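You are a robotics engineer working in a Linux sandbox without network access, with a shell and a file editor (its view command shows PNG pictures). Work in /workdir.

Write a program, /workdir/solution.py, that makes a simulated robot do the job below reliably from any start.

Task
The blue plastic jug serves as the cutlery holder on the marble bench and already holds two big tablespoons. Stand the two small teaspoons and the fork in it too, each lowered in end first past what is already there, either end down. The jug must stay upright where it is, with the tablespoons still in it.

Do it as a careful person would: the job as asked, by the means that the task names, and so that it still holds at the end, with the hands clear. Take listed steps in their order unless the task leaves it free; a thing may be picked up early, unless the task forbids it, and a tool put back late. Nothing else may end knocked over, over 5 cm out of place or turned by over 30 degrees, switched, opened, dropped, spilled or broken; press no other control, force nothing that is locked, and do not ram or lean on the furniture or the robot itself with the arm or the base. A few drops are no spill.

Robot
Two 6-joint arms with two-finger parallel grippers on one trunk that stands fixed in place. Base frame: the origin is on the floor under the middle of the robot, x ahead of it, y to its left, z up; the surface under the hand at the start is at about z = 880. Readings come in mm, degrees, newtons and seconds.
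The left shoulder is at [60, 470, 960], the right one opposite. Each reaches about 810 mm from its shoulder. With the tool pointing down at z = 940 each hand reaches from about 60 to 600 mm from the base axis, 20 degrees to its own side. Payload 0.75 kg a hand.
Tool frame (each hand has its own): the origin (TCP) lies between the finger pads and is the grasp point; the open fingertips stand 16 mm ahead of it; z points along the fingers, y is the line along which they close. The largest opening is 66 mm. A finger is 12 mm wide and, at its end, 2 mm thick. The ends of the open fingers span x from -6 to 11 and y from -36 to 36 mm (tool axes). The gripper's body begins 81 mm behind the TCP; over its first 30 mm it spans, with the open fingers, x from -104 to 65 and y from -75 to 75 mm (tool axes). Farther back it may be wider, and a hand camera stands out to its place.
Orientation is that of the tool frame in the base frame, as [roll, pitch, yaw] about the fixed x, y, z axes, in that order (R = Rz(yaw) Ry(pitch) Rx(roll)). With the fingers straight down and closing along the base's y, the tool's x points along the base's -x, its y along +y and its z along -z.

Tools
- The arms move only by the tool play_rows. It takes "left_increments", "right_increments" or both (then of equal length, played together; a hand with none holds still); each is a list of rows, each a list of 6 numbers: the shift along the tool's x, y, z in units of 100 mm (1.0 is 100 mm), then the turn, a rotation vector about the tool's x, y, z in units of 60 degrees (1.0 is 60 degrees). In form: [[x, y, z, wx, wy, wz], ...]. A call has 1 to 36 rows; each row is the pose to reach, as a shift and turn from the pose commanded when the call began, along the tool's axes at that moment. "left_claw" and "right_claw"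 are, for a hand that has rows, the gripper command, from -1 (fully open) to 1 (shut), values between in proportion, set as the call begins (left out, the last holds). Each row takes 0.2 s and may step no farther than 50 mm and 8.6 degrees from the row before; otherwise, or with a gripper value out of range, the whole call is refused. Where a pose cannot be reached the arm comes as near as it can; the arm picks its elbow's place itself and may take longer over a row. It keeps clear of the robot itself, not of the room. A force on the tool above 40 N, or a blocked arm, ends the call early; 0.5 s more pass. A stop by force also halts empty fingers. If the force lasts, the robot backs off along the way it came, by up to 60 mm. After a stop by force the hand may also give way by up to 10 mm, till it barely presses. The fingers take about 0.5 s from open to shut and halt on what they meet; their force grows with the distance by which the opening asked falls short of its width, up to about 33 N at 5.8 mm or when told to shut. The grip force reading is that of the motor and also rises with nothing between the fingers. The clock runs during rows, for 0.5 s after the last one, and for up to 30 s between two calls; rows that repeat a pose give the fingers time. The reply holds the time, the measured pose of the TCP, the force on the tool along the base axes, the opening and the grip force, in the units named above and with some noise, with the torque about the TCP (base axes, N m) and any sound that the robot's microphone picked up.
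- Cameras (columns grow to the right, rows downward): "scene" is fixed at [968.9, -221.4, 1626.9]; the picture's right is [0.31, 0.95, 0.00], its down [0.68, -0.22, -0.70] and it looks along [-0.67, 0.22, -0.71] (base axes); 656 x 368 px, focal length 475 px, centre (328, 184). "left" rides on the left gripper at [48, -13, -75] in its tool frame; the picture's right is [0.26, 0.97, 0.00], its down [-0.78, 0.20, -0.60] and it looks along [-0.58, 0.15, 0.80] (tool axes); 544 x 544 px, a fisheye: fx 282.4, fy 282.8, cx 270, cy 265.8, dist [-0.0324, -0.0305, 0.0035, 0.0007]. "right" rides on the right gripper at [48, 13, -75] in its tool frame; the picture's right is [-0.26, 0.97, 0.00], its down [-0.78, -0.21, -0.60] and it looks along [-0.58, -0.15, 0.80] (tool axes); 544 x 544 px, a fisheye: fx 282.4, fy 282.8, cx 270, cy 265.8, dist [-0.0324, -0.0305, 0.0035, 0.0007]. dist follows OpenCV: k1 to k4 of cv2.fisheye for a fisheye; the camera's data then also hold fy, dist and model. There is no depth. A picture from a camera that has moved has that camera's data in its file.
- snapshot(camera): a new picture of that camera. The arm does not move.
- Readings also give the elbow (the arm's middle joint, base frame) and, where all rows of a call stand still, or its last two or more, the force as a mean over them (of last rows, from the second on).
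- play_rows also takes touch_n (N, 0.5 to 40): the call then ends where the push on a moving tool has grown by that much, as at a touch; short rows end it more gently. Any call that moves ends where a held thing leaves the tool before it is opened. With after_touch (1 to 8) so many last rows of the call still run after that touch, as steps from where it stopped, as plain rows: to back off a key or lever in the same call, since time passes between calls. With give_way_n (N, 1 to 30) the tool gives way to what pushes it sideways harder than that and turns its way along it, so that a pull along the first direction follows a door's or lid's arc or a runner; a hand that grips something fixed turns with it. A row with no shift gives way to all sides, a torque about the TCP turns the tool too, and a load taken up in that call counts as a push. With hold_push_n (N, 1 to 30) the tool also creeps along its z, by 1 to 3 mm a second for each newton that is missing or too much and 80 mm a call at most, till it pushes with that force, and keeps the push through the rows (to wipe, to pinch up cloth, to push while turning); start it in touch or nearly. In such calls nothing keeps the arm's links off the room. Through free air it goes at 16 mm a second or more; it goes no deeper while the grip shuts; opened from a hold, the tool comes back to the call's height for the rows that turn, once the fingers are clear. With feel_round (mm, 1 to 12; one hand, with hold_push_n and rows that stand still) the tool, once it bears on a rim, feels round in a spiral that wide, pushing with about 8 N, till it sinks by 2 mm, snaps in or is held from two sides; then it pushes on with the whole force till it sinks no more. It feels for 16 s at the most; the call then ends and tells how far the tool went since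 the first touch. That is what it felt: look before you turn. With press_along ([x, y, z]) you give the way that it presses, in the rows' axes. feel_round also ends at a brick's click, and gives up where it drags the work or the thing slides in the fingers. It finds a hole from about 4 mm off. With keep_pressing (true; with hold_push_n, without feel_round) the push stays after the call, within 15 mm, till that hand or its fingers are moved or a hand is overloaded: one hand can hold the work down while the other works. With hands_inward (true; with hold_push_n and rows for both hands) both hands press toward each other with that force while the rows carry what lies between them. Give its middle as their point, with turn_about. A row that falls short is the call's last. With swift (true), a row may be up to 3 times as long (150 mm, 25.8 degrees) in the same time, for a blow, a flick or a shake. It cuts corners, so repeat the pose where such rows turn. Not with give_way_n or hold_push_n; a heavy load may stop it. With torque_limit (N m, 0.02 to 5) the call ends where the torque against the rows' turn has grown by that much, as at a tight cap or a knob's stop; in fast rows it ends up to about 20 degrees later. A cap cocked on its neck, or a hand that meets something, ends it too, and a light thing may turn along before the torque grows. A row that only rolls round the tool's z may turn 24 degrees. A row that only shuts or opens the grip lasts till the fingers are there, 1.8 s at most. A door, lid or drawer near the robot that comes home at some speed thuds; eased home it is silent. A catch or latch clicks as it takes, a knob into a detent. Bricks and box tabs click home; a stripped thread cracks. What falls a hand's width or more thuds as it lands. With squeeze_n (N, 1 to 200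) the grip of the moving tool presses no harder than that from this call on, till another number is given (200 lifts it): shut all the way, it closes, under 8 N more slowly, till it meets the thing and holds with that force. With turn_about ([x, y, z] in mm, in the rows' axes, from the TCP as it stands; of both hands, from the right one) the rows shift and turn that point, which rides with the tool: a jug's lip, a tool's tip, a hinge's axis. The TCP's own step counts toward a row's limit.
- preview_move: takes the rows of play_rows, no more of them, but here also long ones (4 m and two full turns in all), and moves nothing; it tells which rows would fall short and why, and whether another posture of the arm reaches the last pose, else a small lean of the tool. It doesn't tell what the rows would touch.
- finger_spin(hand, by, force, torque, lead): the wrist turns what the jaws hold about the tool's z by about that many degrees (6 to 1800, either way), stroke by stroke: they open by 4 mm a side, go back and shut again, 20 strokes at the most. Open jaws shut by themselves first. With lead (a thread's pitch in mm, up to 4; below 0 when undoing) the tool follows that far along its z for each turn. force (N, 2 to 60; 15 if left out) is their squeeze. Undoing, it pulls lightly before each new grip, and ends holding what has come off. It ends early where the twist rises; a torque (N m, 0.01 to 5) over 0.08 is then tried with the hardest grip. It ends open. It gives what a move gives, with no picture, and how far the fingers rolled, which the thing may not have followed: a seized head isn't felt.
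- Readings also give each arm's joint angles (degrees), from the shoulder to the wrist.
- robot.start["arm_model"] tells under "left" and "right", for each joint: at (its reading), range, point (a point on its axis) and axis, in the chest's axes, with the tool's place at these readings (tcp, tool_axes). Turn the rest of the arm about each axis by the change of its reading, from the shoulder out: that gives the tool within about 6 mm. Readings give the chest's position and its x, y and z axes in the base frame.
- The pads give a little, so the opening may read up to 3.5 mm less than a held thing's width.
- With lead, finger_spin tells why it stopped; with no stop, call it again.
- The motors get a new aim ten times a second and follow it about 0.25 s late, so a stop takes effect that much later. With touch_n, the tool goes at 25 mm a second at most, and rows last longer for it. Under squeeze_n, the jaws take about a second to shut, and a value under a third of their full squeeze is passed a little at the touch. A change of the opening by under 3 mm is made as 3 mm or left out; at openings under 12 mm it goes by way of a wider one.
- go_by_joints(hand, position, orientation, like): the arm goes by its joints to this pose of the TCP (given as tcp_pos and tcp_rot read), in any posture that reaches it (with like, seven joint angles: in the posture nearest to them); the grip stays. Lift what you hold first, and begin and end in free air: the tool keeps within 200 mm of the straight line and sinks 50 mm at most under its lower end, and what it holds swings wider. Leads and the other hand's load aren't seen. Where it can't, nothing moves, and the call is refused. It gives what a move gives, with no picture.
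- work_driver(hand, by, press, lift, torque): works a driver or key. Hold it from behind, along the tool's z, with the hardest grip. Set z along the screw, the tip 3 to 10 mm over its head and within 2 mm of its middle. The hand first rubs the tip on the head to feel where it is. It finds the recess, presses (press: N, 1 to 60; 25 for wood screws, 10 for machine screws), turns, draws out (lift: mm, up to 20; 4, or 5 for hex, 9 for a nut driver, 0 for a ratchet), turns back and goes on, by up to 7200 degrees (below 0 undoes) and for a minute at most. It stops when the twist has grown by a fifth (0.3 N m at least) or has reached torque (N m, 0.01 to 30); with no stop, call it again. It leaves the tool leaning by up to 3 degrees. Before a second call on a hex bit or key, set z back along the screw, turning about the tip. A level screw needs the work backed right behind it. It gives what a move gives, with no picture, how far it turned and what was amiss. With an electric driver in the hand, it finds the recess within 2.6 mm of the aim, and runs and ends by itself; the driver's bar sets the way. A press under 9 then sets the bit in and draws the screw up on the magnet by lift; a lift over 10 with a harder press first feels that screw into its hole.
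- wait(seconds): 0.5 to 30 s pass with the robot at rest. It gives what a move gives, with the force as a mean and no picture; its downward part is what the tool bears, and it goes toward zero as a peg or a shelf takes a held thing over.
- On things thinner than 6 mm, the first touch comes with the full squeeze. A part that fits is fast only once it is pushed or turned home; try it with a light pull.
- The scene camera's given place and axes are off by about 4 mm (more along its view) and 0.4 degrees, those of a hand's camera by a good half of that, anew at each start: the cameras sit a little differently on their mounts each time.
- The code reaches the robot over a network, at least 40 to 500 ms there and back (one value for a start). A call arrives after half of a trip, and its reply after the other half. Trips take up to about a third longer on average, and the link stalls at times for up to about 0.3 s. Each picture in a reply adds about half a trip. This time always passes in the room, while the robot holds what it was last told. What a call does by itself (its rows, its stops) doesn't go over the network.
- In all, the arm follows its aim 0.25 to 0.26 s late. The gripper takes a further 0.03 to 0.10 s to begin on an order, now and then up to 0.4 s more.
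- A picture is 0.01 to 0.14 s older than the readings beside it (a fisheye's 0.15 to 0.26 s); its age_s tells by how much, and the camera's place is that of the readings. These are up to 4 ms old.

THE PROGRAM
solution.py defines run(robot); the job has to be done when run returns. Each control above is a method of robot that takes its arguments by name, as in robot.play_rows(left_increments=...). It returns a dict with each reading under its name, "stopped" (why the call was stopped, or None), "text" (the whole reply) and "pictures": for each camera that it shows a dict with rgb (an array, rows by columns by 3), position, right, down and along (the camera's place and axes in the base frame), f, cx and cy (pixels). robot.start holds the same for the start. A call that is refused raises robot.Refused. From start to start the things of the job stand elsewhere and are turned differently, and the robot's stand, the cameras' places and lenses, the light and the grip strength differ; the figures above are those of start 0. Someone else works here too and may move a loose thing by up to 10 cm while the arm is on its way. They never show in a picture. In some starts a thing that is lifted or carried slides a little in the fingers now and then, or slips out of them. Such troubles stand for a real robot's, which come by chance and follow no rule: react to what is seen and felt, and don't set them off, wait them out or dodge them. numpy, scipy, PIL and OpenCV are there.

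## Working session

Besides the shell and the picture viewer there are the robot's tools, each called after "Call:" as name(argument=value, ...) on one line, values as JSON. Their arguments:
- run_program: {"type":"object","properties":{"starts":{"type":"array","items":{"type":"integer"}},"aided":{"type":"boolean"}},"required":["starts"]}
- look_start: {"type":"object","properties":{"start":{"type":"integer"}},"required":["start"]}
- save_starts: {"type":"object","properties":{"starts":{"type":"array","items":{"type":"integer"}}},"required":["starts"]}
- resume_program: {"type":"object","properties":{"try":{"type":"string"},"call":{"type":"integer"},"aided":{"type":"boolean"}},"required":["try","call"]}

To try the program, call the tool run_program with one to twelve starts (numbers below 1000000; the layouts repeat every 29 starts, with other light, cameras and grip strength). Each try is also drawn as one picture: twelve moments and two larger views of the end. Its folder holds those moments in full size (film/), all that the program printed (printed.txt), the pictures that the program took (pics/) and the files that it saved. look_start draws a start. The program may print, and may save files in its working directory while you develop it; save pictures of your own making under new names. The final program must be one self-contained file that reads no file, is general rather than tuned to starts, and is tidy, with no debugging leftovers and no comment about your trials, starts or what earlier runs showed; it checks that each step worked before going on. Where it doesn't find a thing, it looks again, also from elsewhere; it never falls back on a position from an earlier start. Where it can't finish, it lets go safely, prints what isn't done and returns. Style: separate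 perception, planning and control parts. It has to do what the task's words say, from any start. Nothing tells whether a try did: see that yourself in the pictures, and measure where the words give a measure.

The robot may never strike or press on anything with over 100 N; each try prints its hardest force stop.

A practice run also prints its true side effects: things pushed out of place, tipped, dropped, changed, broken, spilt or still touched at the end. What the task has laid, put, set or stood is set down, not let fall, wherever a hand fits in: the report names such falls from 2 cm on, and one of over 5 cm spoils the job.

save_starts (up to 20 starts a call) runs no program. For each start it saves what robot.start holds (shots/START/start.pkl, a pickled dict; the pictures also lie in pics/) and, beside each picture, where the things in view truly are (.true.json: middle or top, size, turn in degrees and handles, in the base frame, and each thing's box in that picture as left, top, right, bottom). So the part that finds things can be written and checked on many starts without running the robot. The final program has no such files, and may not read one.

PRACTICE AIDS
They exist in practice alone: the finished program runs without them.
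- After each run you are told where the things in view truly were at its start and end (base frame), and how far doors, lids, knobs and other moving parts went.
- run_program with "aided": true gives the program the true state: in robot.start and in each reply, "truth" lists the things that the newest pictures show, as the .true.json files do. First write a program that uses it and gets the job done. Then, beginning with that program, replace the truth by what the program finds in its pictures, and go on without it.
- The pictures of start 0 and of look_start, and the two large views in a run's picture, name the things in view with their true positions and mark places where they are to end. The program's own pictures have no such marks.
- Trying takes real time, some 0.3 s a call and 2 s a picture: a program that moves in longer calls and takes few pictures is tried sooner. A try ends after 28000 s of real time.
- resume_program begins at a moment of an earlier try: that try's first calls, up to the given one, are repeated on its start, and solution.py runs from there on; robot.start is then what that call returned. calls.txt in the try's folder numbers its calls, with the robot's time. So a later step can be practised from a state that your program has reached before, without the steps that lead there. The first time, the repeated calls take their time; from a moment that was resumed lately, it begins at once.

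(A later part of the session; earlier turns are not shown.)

```bash
cd /workdir; cat src/c_see2.py src/d_room.py src/f_arm.py
```

```text
def disc(radius):
    return cv2.getStructuringElement(cv2.MORPH_ELLIPSE, (2 * int(round(radius)) + 1,) * 2)


def blueness(view):
    """0 on grey things, about 1 on the jug, whether lit or shaded."""
    red, green, blue = cv2.GaussianBlur(view.rgb, (0, 0), 0.6).transpose(2, 0, 1)
    return np.clip(2.0 * (blue - np.maximum(red, 0.9 * green)) / (blue + 12.0), 0.0, 1.0)


def find_jug(view):
    """Foot of the jug's axis, where both its base and its mouth would lie on blue; None if unseen."""
    blue = cv2.morphologyEx(((blueness(view) > 0.6) * view.usable).astype(np.float32), cv2.MORPH_CLOSE, disc(3))
    cover = 0.0
    for height, radius in ((0.0, JUG_BASE_RADIUS), (JUG_HEIGHT, JUG_RIM_RADIUS)):
        grid = Grid(*WORK_AREA, 2.0, BENCH_Z + height)
        kernel = disc(radius / grid.cell).astype(np.float32)
        cover = cover + cv2.filter2D(view.sample(blue, view.project(grid.points)), -1, kernel / kernel.sum()) / 2
    if cover.max() < 0.6:
        return None
    return np.r_[grid.points[cover > cover.max() - 0.01][:, :2].mean(axis=0), BENCH_Z]


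def fit_rim(view, near, reach):
    """Fit of the jug's rim within reach of a place, or None if it does not show there."""
    blue = 0.3 * (view.rgb[..., 2] - view.rgb[..., 0])
    span = reach + JUG_RIM_RADIUS + 10
    grid = Grid(near - span, near + span, 3.0, near[2])
    fits = []
    for guess in outline_guesses(edge_field(view, blue, grid), grid, JUG_RIM, [0.0], 3):
        fit = OutlineFit(guess, RIM_SPREAD)
        support = fit.add(view, blue, (10.0, 6.0, 3.0, 2.0))
        borne_out = np.nansum(support) > max(10, 0.4 * np.isfinite(support).sum())
        if borne_out and np.linalg.norm(fit.centre - near) < reach:
            fits.append((np.nansum(support), fit))
    return max(fits, key=lambda scored: scored[0])[1] if fits else None


def sector_points(radii, heights):
    """Points at the given radii and heights over the jug's foot, in a row for each sector."""
    return toward(SECTORS)[:, None] * np.reshape(radii, (-1, 1)) + np.multiply.outer(heights, UP)


def sample_sectors(view, rim, image, radii, heights):
    pixels = view.project(rim.centre - JUG_HEIGHT * UP + sector_points(radii, heights), rim.twist)
    return np.where(view.shows(pixels), view.sample(image, pixels), np.nan)


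def stem_sectors(view, rim):
    """Sectors where something pale runs from inside the jug across its rim."""
    red, _, blue = cv2.GaussianBlur(view.rgb, (0, 0), 0.6).transpose(2, 0, 1)
    pale = sample_sectors(view, rim, (red + 5) / (blue + 10), np.arange(44.0, 57.0, 2.0), JUG_HEIGHT)
    pale = np.nan_to_num(pale - np.nanmedian(pale, axis=0))
    return maximum_filter1d(pale, 3, axis=0, mode="wrap").min(axis=1) > 0.15


def handle_sectors(view, rim):
    """Sectors where the blue of a handle shows beside the jug."""
    blue = (blueness(view) > 0.7).astype(np.float32)
    body = sector_points([JUG_RIM_RADIUS + 5, JUG_BASE_RADIUS + 10], [0.0, -JUG_HEIGHT]).reshape(-1, 3)
    cv2.fillConvexPoly(blue, cv2.convexHull(view.project(rim.centre + body, rim.twist).astype(np.int32)), 0.0)
    shown = np.nansum(sample_sectors(view, rim, blue, *JUG_HANDLE.T), axis=1)
    return shown > max(3.0, 0.8 * shown.max())


def bare_bench(view, grid):
    """Cells where the view shows plain marble; veins and cutlery, thin and bright, count as such."""
    pixels = view.project(grid.points)
    seen = view.shows(pixels)
    rgb = view.sample(cv2.GaussianBlur(view.rgb, (0, 0), 1.0), pixels) + 8.0
    light = rgb.mean(axis=2)
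    tint = cv2.GaussianBlur(np.dstack([rgb[..., 0] - rgb[..., 2], 2 * rgb[..., 1] - rgb[..., 0] - rgb[..., 2]])
                            / light[..., None], (0, 0), 1.0)
    likely = seen & (light > 0.75 * np.percentile(light[seen], 75)) & (np.abs(tint).max(axis=2) < 0.3)
    if likely.sum() < 500:
        return np.zeros_like(seen)
    off_tint = np.abs(tint - np.median(tint[likely], axis=0)) / [0.13, 0.055]
    level = np.log(cv2.morphologyEx(light, cv2.MORPH_OPEN, disc(16 / grid.cell)))
    step = np.hypot(*np.gradient(cv2.GaussianBlur(level, (0, 0), 0.8))) / grid.cell
    bare = seen & (off_tint.max(axis=2) < 1) & (light > 0.5 * np.median(light[likely])) & (step < 0.022)
    bare = cv2.morphologyEx(bare.astype(np.uint8), cv2.MORPH_OPEN, disc(14 / grid.cell))
    count, label, stats, _ = cv2.connectedComponentsWithStats(bare)
    return (bare > 0) & (stats[:, cv2.CC_STAT_AREA] * grid.cell ** 2 > 9000)[label]


class Jug:
    """The jug as an obstacle.  Until it has been looked into, every sector counts as taken."""

    FIELD_LOW, FIELD_SHAPE, FIELD_CELL = np.array([-171.0, -171.0, 0.0]), (115, 115, 92), 3.0

    def __init__(self, foot):
        self.foot, self.added, self.taken_sides = foot, [], []
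        self.set_sectors(np.ones(len(SECTORS), bool), np.ones(len(SECTORS), bool))

    @property
    def rim(self):
        return self.foot + JUG_HEIGHT * UP

    def set_sectors(self, stems, handle):
        """A stem stands for a tablespoon, steep or slanting; where no handle showed, the stems hide it."""
        self.stems, self.handle = stems, handle
        outline = np.concatenate([np.linspace(a, b, 5) for a, b in zip(JUG_HANDLE, JUG_HANDLE[1:])])
        points = [sector_points(*(outline + [out, 0]).T)[handle if handle.any() else stems] + UP * up
                  for out in (-3, 4) for up in (-3, 4)]
        for foot_radius, across in product(np.arange(-15.0, 40.0, 8.0), np.arange(-16.0, 17.0, 4.0)):
            run = np.array([JUG_RIM_RADIUS - 5 - foot_radius, JUG_HEIGHT])
            along = np.arange(0, TABLESPOON_LENGTH, 3.0) if across == 0 else np.arange(12, 50, 3.0)
            line = [foot_radius, JUG_FLOOR] + np.outer(along, run / np.linalg.norm(run))
            points.append((sector_points(*line.T) + across * toward(SECTORS + 90)[:, None])[stems])
        points = np.concatenate([part.reshape(-1, 3) for part in points + self.added])
        free = np.ones(self.FIELD_SHAPE, bool)
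        free[tuple(np.round((points - self.FIELD_LOW) / self.FIELD_CELL).astype(int).T)] = False
        self.field = (distance_transform_edt(free) * self.FIELD_CELL - 2.0).astype(np.float32)

    def add(self, points):
        """Count in a piece that now stands in the jug, given by points over its foot."""
        self.added.append(points)
        self.taken_sides.append(heading_of(points[points[:, 2].argmax()]))
        self.set_sectors(self.stems, self.handle)

    def distance(self, points):
        offset = points - self.foot
        radius, height = np.hypot(offset[..., 0], offset[..., 1]), offset[..., 2]
        wall_height = np.clip(height, 0, JUG_HEIGHT)
        wall_radius = np.interp(wall_height, [0, JUG_HEIGHT], [JUG_BASE_RADIUS, JUG_RIM_RADIUS]) - JUG_WALL / 2
        wall = np.hypot(radius - wall_radius, height - wall_height) - JUG_WALL / 2
        index = np.moveaxis((offset - self.FIELD_LOW) / self.FIELD_CELL, -1, 0)
        return np.minimum(wall, map_coordinates(self.field, index, order=1, cval=1000.0))


class Room:
    """What is known of the bench: where it is bare, the jug, and the pieces that lie about."""

    def __init__(self):
        self.grid = Grid(*WORK_AREA, 3.0, BENCH_Z)
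        self.votes = np.zeros(self.grid.points.shape[:2])
        self.jug, self.pieces = None, []
        self.front_edge = WORK_AREA[0][0]
        self.to_clutter = np.full(self.votes.shape, 1000.0)

    def take_in(self, view):
        """Let one more view vote on where the bench is bare; where the jug's blue hides it, it has no say."""
        pixels = view.project(self.grid.points)
        hidden = view.sample(cv2.dilate((blueness(view) > 0.6).astype(np.uint8), disc(4)), pixels) > 0
        seen, bare = view.shows(pixels) & ~hidden, bare_bench(view, self.grid)
        first_view = not self.votes.any()
        self.votes += np.where(bare, 1.0, -1.0) * seen * (1.0 if view.on_hand else 0.6)
        if view.on_hand or first_view:
            self._find_front_edge(view, seen, bare)
        self.update_clutter()

    def _find_front_edge(self, view, seen, bare):
        first, columns = bare.argmax(axis=0), np.arange(bare.shape[1])
        edge = self.grid.points[first, columns]
        valid = (first > 5) & seen[first - 5, columns] & ((self.votes > 0).argmax(axis=0) > first - 25)
        if view.on_hand:
            valid &= np.abs(edge[:, 1] - view.position[1]) < 200
        if valid.sum() > 30:
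            self.front_edge = np.median(edge[valid, 0])

    def note_jug(self, foot):
        """Take a new place for the jug; if it has been moved, what was known of its sectors is void."""
        if foot is not None and (self.jug is None or level_distance(foot, self.jug.foot) > 30):
            self.jug = Jug(foot)
        elif foot is not None:
            self.jug.foot = foot

    def note_pieces(self, seen, around, within=100.0):
        """Replace the pieces known near a place, and earlier sightings of the same ones, by those seen now."""
        self.pieces = seen + [old for old in self.pieces if level_distance(old.centre, around) > within
                              and all(np.median(new.distance(old.spine())) > 30 for new in seen)]
        self.update_clutter()

    def may_hold(self, piece):
        """Whether a piece could lie there: on the bench, mostly on bare marble, and not under the jug."""
        spine = piece.spine()
        return (self.to_front_edge(piece.centre) > -20 and np.median(self.grid.read(self.to_clutter, spine)) > -25
                and (self.jug is None or piece.distance(self.jug.foot) > JUG_BASE_RADIUS - 10))

    def sweep(self):
        """Places from which the whole bench within reach is seen, row by row."""
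        (_, right), (far, left) = REACHED_AREA
        rows = np.arange(self.front_edge + 90, far - 40, 160)
        sides = np.linspace(left - 80, right + 80, 7)
        return [np.array([x, y, BENCH_Z]) for row, x in enumerate(rows) for y in sides[::(-1) ** row]]

    def update_clutter(self):
        points = self.grid.points
        known = (self.votes > 0) | (self.to_front_edge(points) < 30)
        for piece in self.pieces:
            known |= piece.distance(points) < 35
        if self.jug is not None:
            known |= level_distance(points, self.jug.foot) < JUG_HANDLE_REACH
        self.to_clutter = (distance_transform_edt(known) - distance_transform_edt(~known)) * self.grid.cell

    def to_front_edge(self, points):
        return points[..., 0] - self.front_edge

    def clutter_distance(self, points):
        out, over = self.grid.read(self.to_clutter, points), points[..., 2] - BENCH_Z - CLUTTER_HEIGHT
        return np.hypot(np.maximum(out, 0), np.maximum(over, 0)) + np.minimum(np.maximum(out, over), 0)

    def things_distance(self, points):
        distance = self.clutter_distance(points)
        return distance if self.jug is None else np.minimum(distance, self.jug.distance(points))

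    def distance(self, points):
        return np.minimum(self.things_distance(points), points[..., 2] - BENCH_Z)

    def pieces_distance(self, points, besides):
        over = np.maximum(points[..., 2] - BENCH_Z - 2 * PIECE_Z, 0)
        distance = np.full(over.shape, 1000.0)
        for piece in self.pieces:
            if piece is not besides:
                distance = np.minimum(distance, np.hypot(np.maximum(piece.distance(points) - 12, 0), over))
        return distance


# ----------------------------------------------------------------------------------------------
# Planning
# ----------------------------------------------------------------------------------------------

FULL_OPENING = 66.0
GRASP_OPENING = 36.0
RELEASE_OPENING = 19.0
END_GRIPS = {"teaspoon": [(19.0, 0.0)], "fork": [(68.0, 0.0), (118.0, 180.0)]}
LOOK_HEIGHT = 125.0
ENTRY_HEIGHT = 150.0
PINCH_RADIUS = 42.0
MIN_WRIST_BEND = 8.0
FINGERTIP_BALLS = 16


class Kinematics:
    """One arm's geometry.  Joint vectors leave out the idle third reading and may be stacks."""

    def __init__(self, start, hand):
        model = start["arm_model"][hand]
        points = np.array([*model["point"], model["tcp"]]) + start["chest position"]
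        self.shoulder = points[1]
        self.sense = np.sign(model["axis"][0][2])
        self.limits = np.delete(np.array(model["range"], float), 2, axis=0)
        self.limits[4, 0] = MIN_WRIST_BEND
        links = np.diff(points[[1, 3, 5, -1]], axis=0)
        self.lengths = np.linalg.norm(links, axis=1)
        upper_arm = rot_z(-self.sense * model["at"][0]) @ links[0]
        self.crook = np.degrees(np.arctan2(upper_arm[0], upper_arm[2])) - model["at"][1]

    def chain(self, joints):
        """Elbow, wrist and the tool's pose."""
        q = np.moveaxis(joints, -1, 0)
        base = rot_z(self.sense * q[0])
        forearm = base @ rot_y(q[1] + q[2])
        axes = forearm @ rot_z(self.sense * q[3]) @ rot_y(q[4]) @ rot_z(self.sense * q[5])
        elbow = self.shoulder + (base @ rot_y(q[1] + self.crook))[..., 2] * self.lengths[0]
        wrist = elbow + forearm[..., 2] * self.lengths[1]
        return elbow, wrist, Pose(wrist + axes[..., 2] * self.lengths[2], axes)

    def pose(self, joints):
        return self.chain(joints)[2]

    def solve(self, pose):
        """Joints for a pose with the elbow up and the wrist bent forward; NaN where out of reach."""
        upper, fore, hand = self.lengths
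        wrist = pose.position - pose.axes[..., 2] * hand - self.shoulder
        cosine = (np.sum(wrist ** 2, axis=-1) - upper ** 2 - fore ** 2) / (2 * upper * fore)
        elbow = np.arccos(np.where(np.abs(cosine) <= 1, cosine, np.nan))
        pitch = (np.arctan2(np.hypot(wrist[..., 0], wrist[..., 1]), wrist[..., 2])
                 - np.arctan2(fore * np.sin(elbow), upper + fore * cosine))
        base, pitch, elbow = heading_of(wrist), np.degrees(pitch), np.degrees(elbow)
        rest = transposed(rot_z(base) @ rot_y(pitch + elbow)) @ pose.axes
        return np.stack([self.sense * base, pitch - self.crook, elbow + self.crook,
                         self.sense * heading_of(rest[..., 2]),
                         np.degrees(np.arccos(np.clip(rest[..., 2, 2], -1, 1))),
                         self.sense * heading_of(rest[..., 2, :] * [-1, 1, 1])], -1)

    def slack(self, joints):
        """Degrees to the nearest joint limit, the stretched elbow or the straight wrist."""
        room = np.minimum(joints - self.limits[:, 0], self.limits[:, 1] - joints).min(axis=-1)
        return np.nan_to_num(np.minimum(room, joints[..., 2] - self.crook - 8.0), nan=-180.0)

    def line(self, start, goal, step):
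        """Joints along the straight way between two poses."""
        swing = turn_vector(goal.axes @ start.axes.T)
        count = max(np.linalg.norm(goal.position - start.position) / step, np.linalg.norm(swing) / 4.0)
        share = np.linspace(0, 1, int(count) + 2)[1:, None]
        return self.solve(Pose(start.position + share * (goal.position - start.position),
                               turn(share * swing) @ start.axes))


def box_balls(low, high, radius):
    """Balls (centre, radius) that fill a box."""
    spans = [np.linspace(a + radius, b - radius, int(np.ceil((b - a) / (1.8 * radius) - 0.15)))
             for a, b in zip(low, high)]
    centres = np.column_stack(combinations(*spans))
    return np.c_[centres, np.full(len(centres), radius * 1.15)]


@lru_cache
def gripper_balls(camera_side, opening):
    """The gripper as balls in tool axes, the fingertips first."""
    balls = []
    for z, side in product((14, 8, 1, -7, -16, -26, -37, -49, -62, -72), (-1, 1)):
        edges = finger_corners(np.array([z]), opening, side).reshape(2, 2, 3)
        radius = max(abs(edges[0, 1, 1] - edges[0, 0, 1]) / 2, 2.0)
        balls.extend(np.c_[edges.mean(axis=1) + [[radius, 0, 0], [-radius, 0, 0]], [1.15 * radius] * 2])
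    return np.concatenate([balls, box_balls((-24, -75, -111), (24, 75, -81), 14),
                           box_balls((-108, -21, -145), (-60, 21, -97), 12),
                           box_balls((28, 13 * camera_side - 11, -112), (65, 13 * camera_side + 11, -75), 9),
                           [(0, 0, -130, 42), (-40, 0, -135, 28), (0, 0, -165, 42), (0, 0, -200, 48)]])


@dataclass
class Hold:
    """A piece in the fingers: its handle's end and its axes, the first toward the head, in tool axes."""
    grasp: "Grasp"
    end: np.ndarray
    axes: np.ndarray

    @property
    def shape(self):
        return self.grasp.shape

    def at(self, from_handle_end):
        return self.end + np.asarray(from_handle_end, float)[..., None] * self.axes[:, 0]

    @property
    def foot(self):
        """The end that the fingers lean toward."""
        return self.at(0.0 if self.grasp.spin else self.shape.solid_length)

    def balls(self):
        """The piece as small balls round its outline."""
        outline = self.shape.points[::4] + [self.shape.length / 2, 0, 0]
        outline[:, 0] = np.minimum(outline[:, 0], self.shape.solid_length - 3)
        outline[:, 1] -= np.clip(outline[:, 1], -3, 3)
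        return np.c_[self.end + outline @ self.axes.T, np.full(len(outline), 3.0)]


@dataclass
class Body:
    """An arm with its gripper at some opening and perhaps a piece in it."""
    kinematics: Kinematics
    camera: np.ndarray
    opening: float = FULL_OPENING
    hold: Hold = None

    def balls(self, joints):
        """Centres and radii of the balls that make up the hand, what it holds and the forearm."""
        elbow, wrist, pose = self.kinematics.chain(joints)
        hand = gripper_balls(np.sign(self.camera[1]), round(self.opening))
        if self.hold is not None:
            hand = np.r_[hand, self.hold.balls()]
        forearm = wrist[..., None, :] + np.linspace(0, 1, 6)[:, None] * (elbow - wrist)[..., None, :]
        return np.concatenate([pose.place(hand[:, :3]), forearm], axis=-2), np.r_[hand[:, 3], [45.0] * 6]

    def gaps(self, joints, distance):
        """Each ball's gap to the things that a distance function describes."""
        centres, radii = self.balls(np.nan_to_num(joints))
        return distance(centres) - radii

    def clearance(self, joints, distance):
        return self.gaps(joints, distance).min(axis=-1)
```

```bash
cd /workdir; cat src/g_route.py src/h_grasp.py
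```

```text
def joint_path(kinematics, corners, step):
    """Joint vectors along straight legs in joint space, `step` mm or a few degrees apart."""
    path = []
    for start, goal in zip(corners, corners[1:]):
        trace = kinematics.pose(np.linspace(start, goal, 33))
        shift = np.linalg.norm(np.diff(trace.position, axis=0), axis=1).max()
        swing = np.linalg.norm(turn_vector(trace.axes[1:] @ transposed(trace.axes[:-1])), axis=1).max()
        count = 32 * max(shift / step, swing / 5.0, np.abs(goal - start).max() / 32 / 7.0)
        path.extend(np.linspace(start, goal, int(count) + 2)[1:] if count > 0.01 else [])
    return np.array(path or [corners[-1]])


def plan_route(body, room, start, goal):
    """Corners of a clear way between two postures that keeps a load over the bench, or None."""
    kinematics = body.kinematics

    def raised(joints):
        pose = kinematics.pose(joints)
        options = np.r_[kinematics.solve(pose.shifted(np.outer([50, 110, 180], UP))),
                        joints - np.outer([12, 26], [0, 1, 0, 0, 0, 0])]
        return [joints, *options[kinematics.slack(options) > 1]]

    def leg(a, b):
        joints = np.linspace(a, b, int(np.abs(b - a).max() / 3) + 3)
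        pose = kinematics.pose(joints)
        gap = body.clearance(joints, room.distance)
        trouble = (np.maximum(45 - gap, 0) / 8) ** 2
        if body.hold is not None:
            load = pose.place(body.hold.at([body.hold.shape.length / 2]))[:, 0]
            trouble += np.maximum(60 - room.to_front_edge(load), 0) / 15
        length = np.linalg.norm(np.diff(pose.position, axis=0), axis=1).sum() + np.abs(b - a).max()
        return np.array([length * (1 + trouble.mean()), gap.min()])

    least = min(15.0, *(body.clearance(np.array([start, goal]), room.distance) - 4))
    firsts, lasts = [(a, leg(start, a)) for a in raised(start)], [(b, leg(b, goal)) for b in raised(goal)]
    routes = []
    for (a, first), (b, last) in product(firsts, lasts):
        costs, gaps = np.transpose([first, leg(a, b), last])
        if gaps.min() >= least:
            routes.append((costs.sum(), [start, a, b, goal]))
    return min(routes, key=lambda route: route[0])[1] if routes else None


def cheapest(costs, check):
    """Cost and index of the best option, or None; `check` gives the part that is dear to work out."""
    order = np.argsort(costs)
    order = order[np.isfinite(costs[order])]
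    total = np.full(len(costs), np.inf)
    for first in range(0, len(order), 100):
        batch = order[first:first + 100]
        if costs[batch[0]] > total.min():
            break
        total[batch] = costs[batch] + check(batch)
    return (total.min(), total.argmin()) if np.isfinite(total).any() else None


def forbid(condition):
    return np.where(condition, np.inf, 0.0)


def largest_step(joints):
    """For each of a stack of joint paths, the most that a joint turns in one step."""
    return np.abs(np.diff(joints, axis=1)).max(axis=(1, 2))


def shortfall(value, wanted, needed):
    """Cost that is 0 from the wanted value on, grows to 1 at the needed one and is endless below."""
    return (np.maximum(wanted - value, 0) / (wanted - needed)) ** 2 + forbid(~(value >= needed))


def plan_look(body, room, start, target, eyes, eye_costs, aim_angles, travel_cost=1 / 150):
    """Cost and joints of the best posture to view a target from one of the given camera places.

    The aim angle is how far from the tool's z, toward the fingers, the target is to show.
    """
    eye, heading, aim = combinations(range(len(eyes)), np.arange(0, 360, 15), aim_angles)
    eye = eye.astype(int)
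    sight = (target - eyes) / np.linalg.norm(target - eyes, axis=1, keepdims=True)
    tilt = np.cross(-UP, sight)
    tilt *= np.degrees(1 / np.sinc(np.arccos(np.clip(-sight[:, 2:], -1, 1)) / np.pi))
    axes = turn(tilt)[eye] @ leaning_tool(heading, -aim)
    joints = body.kinematics.solve(Pose.putting(body.camera, eyes[eye], axes))
    costs = (np.asarray(eye_costs)[eye] + shortfall(body.kinematics.slack(joints), 20, 4)
             + np.nan_to_num(np.abs(joints - start).max(axis=1)) * travel_cost)
    best = cheapest(costs, lambda batch: 2 * shortfall(body.clearance(joints[batch], room.distance), 45, 18))
    return best and (best[0], joints[best[1]])


def plan_bench_look(body, room, start, target):
    """A look down on a place of the bench that the jug does not hide."""
    side, out, height = combinations(np.arange(0, 360, 45), (60, 120, 170), (235, 280))
    eyes = target + np.r_[[235 * UP, 280 * UP], toward(side) * out[:, None] + np.outer(height, UP)]
    costs = (level_distance(eyes, target) / 120) ** 2 + (eyes[:, 2] - BENCH_Z - 235) / 150
    if room.jug is not None:
        rays = target + np.linspace(0.1, 0.8, 15)[:, None, None] * (eyes - target)
        costs += 3 * shortfall(room.jug.distance(rays).min(axis=0), 50, -5)
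    return plan_look(body, room, start, target, eyes, costs, (8.0, 18.0))


def plan_jug_look(body, room, start, sideways_cost, travel_cost=1 / 150):
    """A look into the jug; the cost given is that of a camera 70 mm off its axis."""
    side, out, height = combinations(np.arange(0, 360, 30), (15, 45, 75, 110, 150), (180, 210, 240, 275))
    eyes = room.jug.rim + toward(side) * out[:, None] + np.outer(height, UP)
    costs = sideways_cost * (out / 70) ** 2 + (height - 180) / 250
    return plan_look(body, room, start, room.jug.rim, eyes, costs, (5.0,), travel_cost)


@dataclass(frozen=True)
class Grasp:
    """A pinch by the edges, so far from the handle's end, with the tool leaning along the piece."""
    shape: Shape
    from_end: float
    lean: float
    spin: float = 0.0
    roll: float = 0.0

    def pose(self, centre, heading):
        """The tool's pose with the fingertips on the bench, for a piece that lies there."""
        tip = np.array([4.0 + np.clip(0.4 * self.lean, -7, 7), 0.0, 16.0])
        at = centre + (self.from_end - self.shape.length / 2) * toward(heading) - PIECE_Z * UP
        return Pose.putting(tip, at, rot_z(heading) @ rot_x(self.roll) @ leaning_tool(self.spin, self.lean))

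    def hold(self):
        pose = self.pose(np.array([self.shape.length / 2, 0.0, 0.0]), 0.0)
        return Hold(self, -pose.position @ pose.axes, pose.axes.T)


def end_grasps(shape):
    """Grasps that leave the piece sticking out ahead of the fingers."""
    return [Grasp(shape, from_end, lean, spin)
            for from_end, spin in END_GRIPS[shape.name] for lean in (48.0, 43.0, 37.0)]


def middle_grasps(shape):
    """Grasps for moving a piece about on the bench, each with a cost for being askew."""
    options = product((0.52, 0.35), (0, 15, -15, 30, -30, 42), (0, 180), (0, 15, -15))
    return [((lean / 35) ** 2 + (0.52 - share) * 5 + abs(roll) / 6, Grasp(shape, share * shape.length, lean, spin, roll))
            for share, lean, spin, roll in options]


def grasp_costs(body, room, grasp, centres, headings, besides):
    """For pieces lying at the given places: the cost of reach, and a function for that of clearance."""
    pose = grasp.pose(centres, headings)
    joints = np.stack([body.kinematics.solve(pose.shifted(height * UP)) for height in (-10, 55, LOOK_HEIGHT)], 1)
    costs = (shortfall(body.kinematics.slack(joints).min(axis=1), 16, 4)
             + shortfall(room.to_front_edge(pose.position), 30, 8)
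             + forbid(~(largest_step(joints) < 45)))
    empty = replace(body, opening=GRASP_OPENING, hold=None)

    def clearance_costs(batch):
        low = body.kinematics.solve(pose[batch])
        way = np.concatenate([low[:, None], joints[batch, 1:]], 1)
        return (3 * shortfall(empty.clearance(way, room.jug.distance).min(axis=1), 30, 5)
                + 4 * shortfall(empty.clearance(way, room.clutter_distance).min(axis=1), 25, -20)
                + 2 * shortfall(empty.clearance(low, partial(room.pieces_distance, besides=besides)), 15, 0))

    return costs, clearance_costs


def grasp_cost(body, room, grasp, piece):
    best = cheapest(*grasp_costs(body, room, grasp, piece.centre[None], np.array([piece.heading]), piece))
    return best[0] if best else np.inf


def free_spots(room, shape, besides):
    """Centres, headings and costs of places where a piece could be laid down."""
    x, y, headings = combinations(*(np.arange(low, high, 30) for low, high in zip(*WORK_AREA)),
                                  np.arange(0, 360, 15))
    centres = np.c_[x, y, np.full(len(x), BENCH_Z + PIECE_Z)]
    spines = centres[:, None] + np.linspace(-0.5, 0.5, 5)[:, None] * shape.length * toward(headings)[:, None]
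    gaps = np.min([room.things_distance(spines), room.pieces_distance(spines, besides),
                   room.to_front_edge(spines)], axis=(0, 2))
    costs = shortfall(gaps, 70, 35) + forbid(room.grid.read(room.votes, spines).min(axis=1) < 0.3)
    if room.jug is not None:
        costs += forbid(level_distance(centres, room.jug.foot) < JUG_HANDLE_REACH)
    free = np.isfinite(costs)
    return centres[free], headings[free], costs[free]


def plan_spot(room, piece, uses):
    """Cost and place of the best free spot near a piece that suits all the given (body, grasp) pairs."""
    centres, headings, costs = free_spots(room, piece.shape, piece)
    if not len(costs):
        return None
    costs = costs + level_distance(centres, piece.centre) / 300 + np.abs(wrap(headings - piece.heading)) / 360
    parts = [grasp_costs(body, room, grasp, centres, headings, piece) for body, grasp in uses]
    best = cheapest(costs + 2 * sum(reach for reach, _ in parts),
                    lambda batch: sum(check(batch) for _, check in parts))
    return best and (best[0], Piece(piece.shape, centres[best[1]], headings[best[1]]))


@dataclass
class Placing:
    """How a held piece goes into the jug; the fields may be stacks.

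    Its foot enters in the middle of the mouth and comes down at a place over the jug's foot.  The
    tool ends with the given axes; higher up it is swung from them, which spares the arm some reach.
    """
    foot: np.ndarray
    axes: np.ndarray
    swing: np.ndarray
    side: float
    cost: float = 0.0

    def pose(self, hold, jug_foot, above):
        inward = np.interp(above, [40, 120], [0, 1]) * self.foot * [1, 1, 0]
        swing = np.interp(above, [40, ENTRY_HEIGHT], [0, 1]) * self.swing
        return Pose.putting(hold.foot, jug_foot + self.foot - inward + above * UP, turn(swing) @ self.axes)

    def joints(self, body, jug_foot, above):
        return body.kinematics.solve(self.pose(body.hold, jug_foot, above))

    def resting(self, shape):
        """Points along the piece once its top has tipped against the wall."""
        rise = min(shape.solid_length, JUG_HEIGHT)
        run = (JUG_RIM_RADIUS - 5) * toward(self.side) - self.foot * [1, 1, 0] + rise * UP
        along = np.linspace(0, shape.solid_length, 60)[:, None] * run / np.linalg.norm(run)
        return np.concatenate([self.foot + along[:count] + across * toward(self.side + 90)
                               for across, count in ((0, 60), (-9, 16), (9, 16))])


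def plan_placing(body, room, hold):
    """The best way to lower the piece, leaning so that its top will tip to a free wall."""
    side, lean, spin, back, around = combinations(
        np.arange(0, 360, 10), (9, 11, 13, 15), (-50, -25, 0, 25, 50), (0, 16, 30), (-30, 0, 30))
    radius = PINCH_RADIUS - np.linalg.norm(hold.foot - hold.at(hold.grasp.from_end)) * np.sin(np.radians(lean))
    piece_axes = turn(toward(side + 90) * lean[:, None]) @ rot_z(side + spin + 180) @ rot_y(90)
    outward = heading_of(room.jug.foot - body.kinematics.shoulder)
    options = Placing(toward(side) * radius[:, None] + JUG_FLOOR * UP,
                      piece_axes @ rot_z(hold.grasp.spin) @ hold.axes.T,
                      np.outer(back, toward(outward - 90)) + np.outer(around, UP), side)
    poses = [options.pose(hold, room.jug.foot, above) for above in (3, 20, 40, 65, 90, 120, ENTRY_HEIGHT)]
    joints = np.stack([body.kinematics.solve(pose) for pose in poses], 1)
    costs = (shortfall(body.kinematics.slack(joints).min(axis=1), 14, 3) + (spin / 45) ** 2 + ((lean - 14) / 5) ** 2
             + (back / 40) ** 2 + (around / 60) ** 2 + forbid(~(largest_step(joints) < 35))
             + sum(4 * shortfall(np.abs(wrap(side - taken)), 70, 0) for taken in room.jug.taken_sides))
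    empty, piece = replace(body, opening=RELEASE_OPENING, hold=None), hold.balls()

    def clearance_costs(batch):
        gaps = empty.gaps(joints[batch], room.jug.distance).min(axis=1)
        load = room.jug.distance(np.stack([pose[batch].place(piece[:, :3]) for pose in poses], 1)) - piece[:, 3]
        return (2 * shortfall(gaps[:, :FINGERTIP_BALLS].min(axis=1), 8, 0)
                + 5 * shortfall(gaps[:, FINGERTIP_BALLS:].min(axis=1), 18, 2)
                + 3 * shortfall(load.min(axis=(1, 2)), 4, -8)
                + 4 * shortfall(empty.clearance(joints[batch, 0], room.clutter_distance), 20, -20))

    best = cheapest(costs, clearance_costs)
    if best is None:
        return None
    cost, index = best
    return Placing(options.foot[index], options.axes[index], options.swing[index], side[index], cost)


@dataclass
class Move:
    """What to do next with a piece: take it this way, and lay it on a spot or, with none, put it in the jug."""
    cost: float
    hand: str
    grasp: Grasp
    spot: Piece = None


def plan_move(bodies, room, piece, restaging_cost):
    """The best move for a piece, or None."""
    placings = {(hand, grasp): plan_placing(body, room, grasp.hold())
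                for hand, body in bodies.items() for grasp in end_grasps(piece.shape)}
    placings = {key: placing.cost for key, placing in placings.items() if placing}
    moves = [Move(cost + grasp_cost(bodies[hand], room, grasp, piece), hand, grasp)
             for (hand, grasp), cost in placings.items()]
    if placings and min(move.cost for move in moves) > min(placings.values()) + restaging_cost:
        finals = {(hand, grasp.spin): (hand, grasp) for hand, grasp in sorted(placings, key=placings.get)[::-1]}
        for hand, body in bodies.items():
            takes = [(cost + grasp_cost(body, room, grasp, piece), grasp) for cost, grasp in middle_grasps(piece.shape)]
            for (cost, grasp), final in product(sorted(takes, key=lambda take: take[0])[:5], finals.values()):
                spot = np.isfinite(cost) and plan_spot(room, piece, [(body, grasp), (bodies[final[0]], final[1])])
                if spot:
                    moves.append(Move(cost + spot[0] + placings[final] + restaging_cost, hand, grasp, spot[1]))
    return min((move for move in moves if np.isfinite(move.cost)), key=lambda move: move.cost, default=None)
```

```bash
cd /workdir; cat src/m_control.py src/p_job.py; cat dev/dbg.py
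```

```text
# ----------------------------------------------------------------------------------------------
# Control
# ----------------------------------------------------------------------------------------------

class Setback(Exception):
    """A step did not work; the job can go on from a fresh look."""


class Arm:
    """Moves one arm along joint paths, aiming ahead of each joint by the lag that its friction causes."""

    def __init__(self, robot, hand):
        self.robot, self.hand, self.reading = robot, hand, robot.start
        self.kinematics = Kinematics(robot.start, hand)
        camera = (robot.start["pictures"][hand]["position"] - self.pose.position) @ self.pose.axes
        self.body = Body(self.kinematics, camera)
        self.rest_joints = self.kinematics.solve(Pose(self.kinematics.shoulder + [230, 0, 200], leaning_tool(0, 0)))
        self.aim = self.joints
        self.lag = np.outer([-1, 1], [0.3, 0.95, 0.6, 0.3, 0.35, 0.3])

    @property
    def pose(self):
        axes = Rotation.from_euler("xyz", self.reading[self.hand + "_tcp_rot"], degrees=True).as_matrix()
        return Pose(np.array(self.reading[self.hand + "_tcp_pos"], float), axes)

    @property
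    def joints(self):
        return np.delete(np.array(self.reading[self.hand + "_joint angles"], float), 2)

    @property
    def width(self):
        return self.reading[self.hand + "_gripper_width"]

    def look(self):
        return View(self.robot.snapshot(camera=self.hand)["pictures"][self.hand], self.pose, self.width)

    def reset_aim(self):
        """Make the commanded pose known again by commanding the one that the arm has."""
        self.aim = self.joints
        pose = self.kinematics.pose(self.aim)
        try:
            self.reading = self.robot.go_by_joints(
                hand=self.hand, position=pose.position.tolist(),
                orientation=Rotation.from_matrix(pose.axes).as_euler("xyz", degrees=True).tolist(),
                like=list(self.reading[self.hand + "_joint angles"]))
        except self.robot.Refused:
            self.aim = self.joints

    def rear_up(self):
        """Lift the hand from wherever it starts by leaning the whole arm back."""
        self.follow(joint_path(self.kinematics, [self.joints, self.joints - [0, 12, 0, 0, 0, 0]], 30.0), free=False)
        self.reset_aim()

    def follow(self, path, free=True):
        """Play a joint path; in free air, what is left of the error corrects the lag."""
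        if not (self.kinematics.slack(path) > -MIN_WRIST_BEND / 2).all():
            raise Setback(f"the {self.hand} arm cannot reach that far")
        ahead, stretch, aims = self.aim - self.joints, np.zeros(6), []
        for joints, step in zip(path, np.diff(np.vstack([self.joints, path]), axis=0)):
            ahead = np.where(np.abs(step) > 0.03, np.where(step > 0, self.lag[1], self.lag[0]), ahead)
            stretch = np.where(step * stretch < 0, step, stretch + step)
            aims.append(joints + ahead)
        self._play(np.array(aims + aims[-1:]))
        if free:
            for joint in np.flatnonzero(np.abs(stretch) > 1.5):
                self.lag[int(stretch[joint] > 0), joint] = np.clip((self.aim - self.joints)[joint], -2.5, 2.5)

    def _play(self, aims):
        while len(aims):
            start, poses = self.kinematics.pose(self.aim), self.kinematics.pose(aims[:36])
            swings = turn_vector(start.axes.T @ poses.axes)
            count = np.argmax(np.r_[np.linalg.norm(swings, axis=1), 180] > 120)
            rows = np.c_[(poses.position - start.position) @ start.axes / 100, swings / 60][:count]
            self.aim, aims = aims[count - 1], aims[count:]
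            self._send(rows.tolist())

    def _send(self, rows, **more):
        self.reading = self.robot.play_rows(**{self.hand + "_increments": rows}, **more)
        trouble = self.reading["stopped"] or next((key for key in self.reading if "out of reach" in key), None)
        if trouble:
            self.reset_aim()
            raise Setback(f"the {self.hand} arm stopped: {trouble}")

    def go(self, goal, room):
        corners = plan_route(self.body, room, self.joints, goal)
        if corners is None:
            raise Setback(f"there is no clear way for the {self.hand} arm")
        self.follow(joint_path(self.kinematics, corners, 32.0 if self.body.hold is None else 24.0))

    def slide(self, pose, step=12.0, free=True):
        """Move the tool straight to a pose."""
        self.follow(self.kinematics.line(self.kinematics.pose(self.joints), pose, step), free)

    def settle(self, pose, within=2.0):
        """Work off what is left of the way to a pose in free air."""
        for _ in range(2):
            if np.linalg.norm(self.pose.position - pose.position) > within:
                self.slide(pose, 4.0)

    def touch_down(self, pose, give=12.0):
        """Lower the tool to a pose and past it, a little at a time, until something holds it back."""
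        self.slide(pose.shifted(8 * UP), 5.0, free=False)
        for height in np.arange(5.5, -give, -2.5):
            before = self.pose.position[2]
            self.slide(pose.shifted(height * UP), 5.0, free=False)
            if before - self.pose.position[2] < 1.0 and self.pose.position[2] > pose.position[2] + height + 1.0:
                return

    def withdraw(self, rise):
        """Draw the open fingers back along themselves, then up."""
        pose = self.pose
        back = pose.shifted(-25 * pose.axes[:, 2])
        self.follow(np.r_[self.kinematics.line(pose, back, 7.0),
                          self.kinematics.line(back, back.shifted(rise * UP), 14.0)], free=False)

    def grip(self, opening, rows=4):
        self._send([[0.0] * 6] * rows, **{self.hand + "_claw": 1 - 2 * opening / FULL_OPENING})
        self.body.opening = opening or self.width

    def let_go(self):
        self.grip(RELEASE_OPENING, rows=5)
        self.body.hold = None

    def holds(self):
        return self.body.hold is not None and 2.5 < self.width < 16.0

    def check_hold(self):
        if not self.holds():
            raise Setback(f"the {self.body.hold.shape.name} is not in the fingers")

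    def held_piece(self):
        """The held piece as if it lay on the bench right under the hand."""
        hold, pose = self.body.hold, self.pose
        return Piece(hold.shape, np.r_[pose.position[:2], BENCH_Z + PIECE_Z], heading_of(pose.axes @ hold.axes[:, 0]))


# ----------------------------------------------------------------------------------------------
# The job
# ----------------------------------------------------------------------------------------------

class Job:
    MAX_MOVES = 18

    def __init__(self, robot):
        self.robot = robot
        self.arms = {hand: Arm(robot, hand) for hand in ("left", "right")}
        self.room = Room()
        self.wanted = [TEASPOON, TEASPOON, FORK]
        self.hints = []
        self.parked = set()
        self.restaged = 0

    # Looking

    def park(self, *hands):
        for hand in set(hands or self.arms) - self.parked:
            arm = self.arms[hand]
            arm.go(arm.rest_joints, self.room)
            self.parked.add(hand)

    def use(self, hand):
        """The arm to work with, once the other one is out of its way."""
        self.park(*(set(self.arms) - {hand}))
        self.parked.discard(hand)
        return self.arms[hand]

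    def look(self, plan):
        """A view from whichever arm has the better plan for it, or None if neither has one."""
        plans = [(found[0] + 0.5 * (hand in self.parked), hand, found[1]) for hand, arm in self.arms.items()
                 if (found := plan(replace(arm.body, opening=FULL_OPENING), self.room, arm.joints))]
        if not plans:
            return None
        _, hand, joints = min(plans, key=lambda found: found[0])
        arm = self.use(hand)
        arm.go(joints, self.room)
        if arm.body.opening < FULL_OPENING:
            arm.grip(FULL_OPENING)
        view = arm.look()
        self.room.take_in(view)
        return view

    def look_at_scene(self):
        """Find the jug, the bare bench and likely pieces with the fixed camera."""
        self.park()
        view = View(self.robot.snapshot(camera="scene")["pictures"]["scene"])
        self.room.note_jug(find_jug(view))
        self.room.take_in(view)
        self.hints = [piece for piece in find_pieces(view, *REACHED_AREA) if self.room.may_hold(piece)]

    def look_into_jug(self):
        """Find the rim and which sectors the handle and the tall things take up."""
        for sideways_cost in (1.0, 0.1):
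            view = self.room.jug and self.look(partial(plan_jug_look, sideways_cost=sideways_cost))
            rim = view and fit_rim(view, self.room.jug.rim, 120)
            if rim:
                self.room.note_jug(np.r_[rim.centre[:2], BENCH_Z])
                if not self.room.jug.added:
                    self.room.jug.set_sectors(stem_sectors(view, rim), handle_sectors(view, rim))
                return
            self.look_at_scene()
            for target in self.room.sweep():
                if self.room.jug is None and (view := self.look(partial(plan_bench_look, target=target))):
                    self.room.note_jug(find_jug(view))
        raise Setback("the jug's rim was not found")

    def look_for_pieces(self, target):
        """Look down on a place and bring the list of pieces around it up to date."""
        view = self.look(partial(plan_bench_look, target=target))
        seen = [] if view is None else find_pieces(view, target - 210, target + 210)
        seen = [piece for piece in seen if piece.score > SURE_SCORE and self.room.may_hold(piece)]
        self.room.note_pieces(seen, target)
        return seen

    def search(self, shape, everywhere):
        """A piece of this shape, just seen from close by; None if there is none."""
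        known = [piece.centre for piece in self.room.pieces if piece.shape is shape]
        hinted = [hint.centre for hint in self.hints if hint.shape is shape and hint.score > 0.35][:4]
        visited = []
        for target in known + hinted + (self.room.sweep() if everywhere else []):
            if any(level_distance(target, place) < 60 for place in visited):
                continue
            for _ in range(2):
                visited.append(target)
                seen = [piece for piece in self.look_for_pieces(target) if piece.shape is shape]
                if not seen:
                    break
                piece = min(seen, key=lambda piece: level_distance(piece.centre, target))
                if level_distance(piece.centre, target) < 90:
                    return piece
                target = piece.centre
        return None

    # Handling

    def take(self, arm, piece, grasp):
        """Come down on the piece, correcting by the hand's camera, pinch it and lift it."""
        arm.grip(GRASP_OPENING, rows=1)
        above = grasp.pose(piece.centre, piece.heading).shifted(LOOK_HEIGHT * UP)
        arm.go(arm.kinematics.solve(above), self.room)
        score, fit = track_piece(arm.look(), piece, above.axes[:, 1])
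        if score < 0.42 or level_distance(fit.centre, piece.centre) > 45:
            raise Setback(f"the {piece.shape.name} is not where it was")

        def aim(height):
            return grasp.pose(fit.centre, fit.heading).untwisted(fit.twist).shifted(height * UP)

        arm.slide(aim(50), 16.0)
        view = arm.look()
        if outline_score(piece.shape, fit.add(view, view.grey, (14.0, 8.0, 4.0, 2.5, 2.0))) < 0.25:
            raise Setback(f"the {piece.shape.name} was lost from view")
        arm.slide(aim(20))
        arm.settle(aim(18))
        arm.touch_down(aim(0))
        arm.grip(0.0, rows=6)
        self.room.note_pieces([], piece.centre, within=1.0)
        arm.body.hold = grasp.hold()
        arm.slide(aim(45), 8.0, free=False)
        arm.check_hold()

    def lay_down(self, arm, spot):
        """Set what the arm holds down on the bench and leave it."""
        pose = arm.body.hold.grasp.pose(spot.centre, spot.heading)
        arm.go(arm.kinematics.solve(pose.shifted(45 * UP)), self.room)
        arm.check_hold()
        arm.slide(pose.shifted(18 * UP), 8.0)
        arm.touch_down(pose)
        arm.let_go()
        self.room.note_pieces([spot], spot.centre, within=1.0)
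        arm.slide(pose.shifted(60 * UP), free=False)

    def stand_in_jug(self, arm):
        """Lower what the arm holds to the jug's floor, steering by the rim, and leave it there."""
        jug, hold = self.room.jug, arm.body.hold
        placing = plan_placing(arm.body, self.room, hold)
        look = placing and plan_jug_look(arm.body, self.room, placing.joints(arm.body, jug.foot, ENTRY_HEIGHT),
                                         sideways_cost=0.1, travel_cost=1 / 15)
        if not look:
            raise Setback(f"there is no way into the jug for the {hold.shape.name}")
        arm.go(look[1], self.room)
        rim = fit_rim(arm.look(), jug.rim, 30)
        if rim is None:
            raise Setback("the jug is not where it was")
        foot = rim.centre - JUG_HEIGHT * UP
        arm.go(placing.joints(arm.body, foot, ENTRY_HEIGHT), self.room)
        for start, stop in ((ENTRY_HEIGHT, 80), (80, 35), (35, 14)):
            arm.check_hold()
            rim = fit_rim(arm.look(), foot + JUG_HEIGHT * UP, 20)
            if rim is not None:
                foot = rim.centre - JUG_HEIGHT * UP
            heights = np.linspace(start, stop, int((start - stop) / 9) + 2)
            arm.follow(np.array([placing.joints(arm.body, foot, above) for above in heights]), free=stop > 50)
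        arm.touch_down(placing.pose(hold, foot, 0), give=6.0)
        arm.check_hold()
        arm.let_go()
        self.wanted.remove(hold.shape)
        jug.add(placing.resting(hold.shape))
        arm.withdraw(60)
        self.look_into_jug()

    def recover(self):
        """Put down whatever is still held and take a fresh look."""
        for hand, arm in self.arms.items():
            if arm.body.hold is not None:
                held = arm.held_piece()
                spot = arm.holds() and plan_spot(self.room, held, [(arm.body, arm.body.hold.grasp)])
                if spot:
                    self.lay_down(self.use(hand), spot[1])
                else:
                    arm.let_go()
        self.look_at_scene()
        self.look_into_jug()

    def work_on(self, piece):
        bodies = {hand: arm.body for hand, arm in self.arms.items()}
        move = plan_move(bodies, self.room, piece, restaging_cost=3.0 * (1 + self.restaged))
        if move is None:
            raise Setback(f"the {piece.shape.name} cannot be taken where it lies")
        arm = self.use(move.hand)
        self.take(arm, piece, move.grasp)
        if move.spot is None:
            self.stand_in_jug(arm)
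            self.restaged = 0
            print(f"A {piece.shape.name} stands in the jug.")
        else:
            self.lay_down(arm, move.spot)
            self.restaged += 1

    def work(self):
        self.room.note_jug(find_jug(View(self.robot.start["pictures"]["scene"])))
        for arm in self.arms.values():
            arm.rear_up()
        troubled = True
        for _ in range(self.MAX_MOVES):
            try:
                if troubled:
                    self.recover()
                    troubled = False
                if not self.wanted:
                    break
                piece = self.search(self.wanted[0], everywhere=True)
                if piece is None:
                    raise Setback(f"no {self.wanted[0].name} was found")
                self.work_on(piece)
            except Setback as setback:
                print(f"Setback: {setback}.")
                troubled = True
        self.park()


def run(robot):
    Job(robot).work()


# ---- development wrappers (never part of the final file) ----
import pickle, time, traceback
np.set_printoptions(suppress=True, precision=1, linewidth=220)
_L=[]; _F=open('trace.txt','w'); _T={'truth':None,'t':0}
def _p(*a):
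    print(f"[{_T['t']:5.0f}]",*a,file=_F,flush=True)
class _Robot:
    def __init__(s,r): s.r=r; s.start=r.start; s.Refused=r.Refused; s.n=0
    def __getattr__(s,k):
        def f(**kw):
            o=getattr(s.r,k)(**kw); s.n+=1; _T['t']=o.get('time_s',_T['t'])
            if o.get('truth') is not None: _T['truth']=o['truth']
            x=[(a,o[a]) for a in o if 'sound' in a or 'heard' in a or 'micro' in a]
            if x or o.get('stopped'): _p('  call',s.n,k,'STOP',str(o.get('stopped'))[:90],x)
            if k=='snapshot':
                c=kw['camera']; a=_J.arms.get(c)
                _L.append(dict(n=s.n,cam=c,pic=o['pictures'][c],pose=(a.pose.position,a.pose.axes) if a else None,width=a.width if a else None,q=a.joints if a else None,truth=o.get('truth'),tag=traceback.extract_stack()[-3].name))
            return o
        return f
def _near(p):
    T=[t for t in _T['truth'] or [] if t['name'] in('teaspoon','fork')]
    return min(T,key=lambda t:np.linalg.norm(np.array(t['centre'])-p),default=None)
def _wrap(owner,name,show):
    g=globals(); f=g[name] if owner is None else getattr(owner,name)
    def w(*a,**k):
        t=time.process_time(); r=f(*a,**k); m=show(r,*a,**k)
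        if m is not None: _p(name,m,f'({time.process_time()-t:.1f}s)' if time.process_time()-t>2 else '')
        return r
    if owner is None: g[name]=w
    else: setattr(owner,name,w)
_ps=lambda p:f'{p.shape.name[0]}({p.centre[0]:.0f},{p.centre[1]:.0f},{wrap(p.heading):.0f}){p.score:.2f}'
_wrap(None,'find_pieces',lambda r,*a:f'#{len(_L)-1} '+' '.join(map(_ps,r[:4])))
_wrap(None,'track_piece',lambda r,*a:f'#{len(_L)-1} {r[0]:.2f} {r[1] and r[1].state}')
_wrap(None,'fit_rim',lambda r,v,near,reach:f'#{len(_L)-1} {r and (r.centre,r.centre-near,r.twist)}')
_wrap(None,'plan_move',lambda r,*a,**k:r and f'{r.hand} c{r.cost:.1f} from{r.grasp.from_end:.0f} lean{r.grasp.lean} spin{r.grasp.spin} roll{r.grasp.roll} '+(_ps(r.spot) if r.spot else ''))
_wrap(Jug,'set_sectors',lambda r,s,a,b:None if a.all() else f'stems {SECTORS[a].astype(int).tolist()[::2]} handle {SECTORS[b]}')
def _held(arm,tag):
    h=arm.body.hold
    if _T['truth'] is None or h is None: return
    if traceback.extract_stack()[-3].name=='lay_down': return
    _J.robot.snapshot(camera=arm.hand); _L[-1]['tag']=tag; _L[-1]['grasp']=(h.shape.name,h.grasp.from_end,h.grasp.lean,h.grasp.spin,h.grasp.roll)
    c=arm.pose.place(h.at([h.shape.solid_length/2]))[0]; d=arm.pose.axes@h.axes[:,0]; t=_near(c)
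    A=arm.pose.axes@h.axes; J=[x['top'] for x in _T['truth'] if x['name']=='jug']
    _p(f'   held #{len(_L)-1} w',arm.width,'model',c,'true-model',t and np.array(t['centre'])-c,t and f"dyaw{wrap(t['yaw']-heading_of(-A[:,1])):.0f} dtilt{t['tilt']-np.degrees(np.arccos(A[2,2])):.0f} {t['foot_top_z']}",'jug',J and J[0][:2])
def _grip(r,arm,opening,rows=4):
    return f'{arm.hand} {opening} -> {arm.width} F{arm.reading[arm.hand+"_gripper_force"]} at {arm.pose.position} {arm.reading[arm.hand+"_ft_force"]} q{arm.joints.round()}' if rows>4 else None
_wrap(Arm,'grip',_grip)
_wrap(Arm,'touch_down',lambda r,arm,pose,**k:f'err {arm.pose.position-pose.position}')
0 and _wrap(Arm,'slide',lambda r,arm,pose,*a,**k:f'e{arm.pose.position-pose.position} z{arm.pose.position[2]} F{arm.reading[arm.hand+"_ft_force"]}' if traceback.extract_stack()[-3].name=='touch_down' else None)
_ch=Arm.check_hold
def _check(arm): _held(arm,'check'); _ch(arm)
Arm.check_hold=_check
_os=outline_score
def outline_score(sh,sup):
    r=_os(sh,sup)
    if traceback.extract_stack()[-2].name=='take': _p(f'mid #{len(_L)-1} {r:.2f}',traceback.sys._getframe(1).f_locals['fit'].state)
    return r
_rs=Placing.resting
def _rest(s,sh): _p('placed',s.foot,'side',s.side,'swing',s.swing,f'c{s.cost:.1f}'); return _rs(s,sh)
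Placing.resting=_rest
_print=print
def print(*a,**k):
    _print(*a,**k) if k else _print(str(a[0])[:110])
    if 'file' not in k: _p('PRINT',str(a[0])[:60])
def run(robot):
    global _J
    _J=Job(_Robot(robot))
    try: _J.work()
    finally:
        _p('calls',_J.robot.n); pickle.dump(_L,open('log.pkl','wb'))

def _injug():
    T=_T['truth'] or []; J=[x['top'] for x in T if x['name']=='jug']
    if not J: return
    for t in T:
        d=np.array(t.get('centre',[0,0,0]))-J[0]
        if t['name'] in('teaspoon','fork','tablespoon') and np.hypot(*d[:2])<110:
            _p('   in jug',t['name'],f"r{np.hypot(*d[:2]):.0f} side{heading_of(d)%360:.0f} z{t['centre'][2]:.0f} {t['foot_top_z']} tilt{t['tilt']}")
_wrap(Job,'look_into_jug',lambda r,s:_injug())
```

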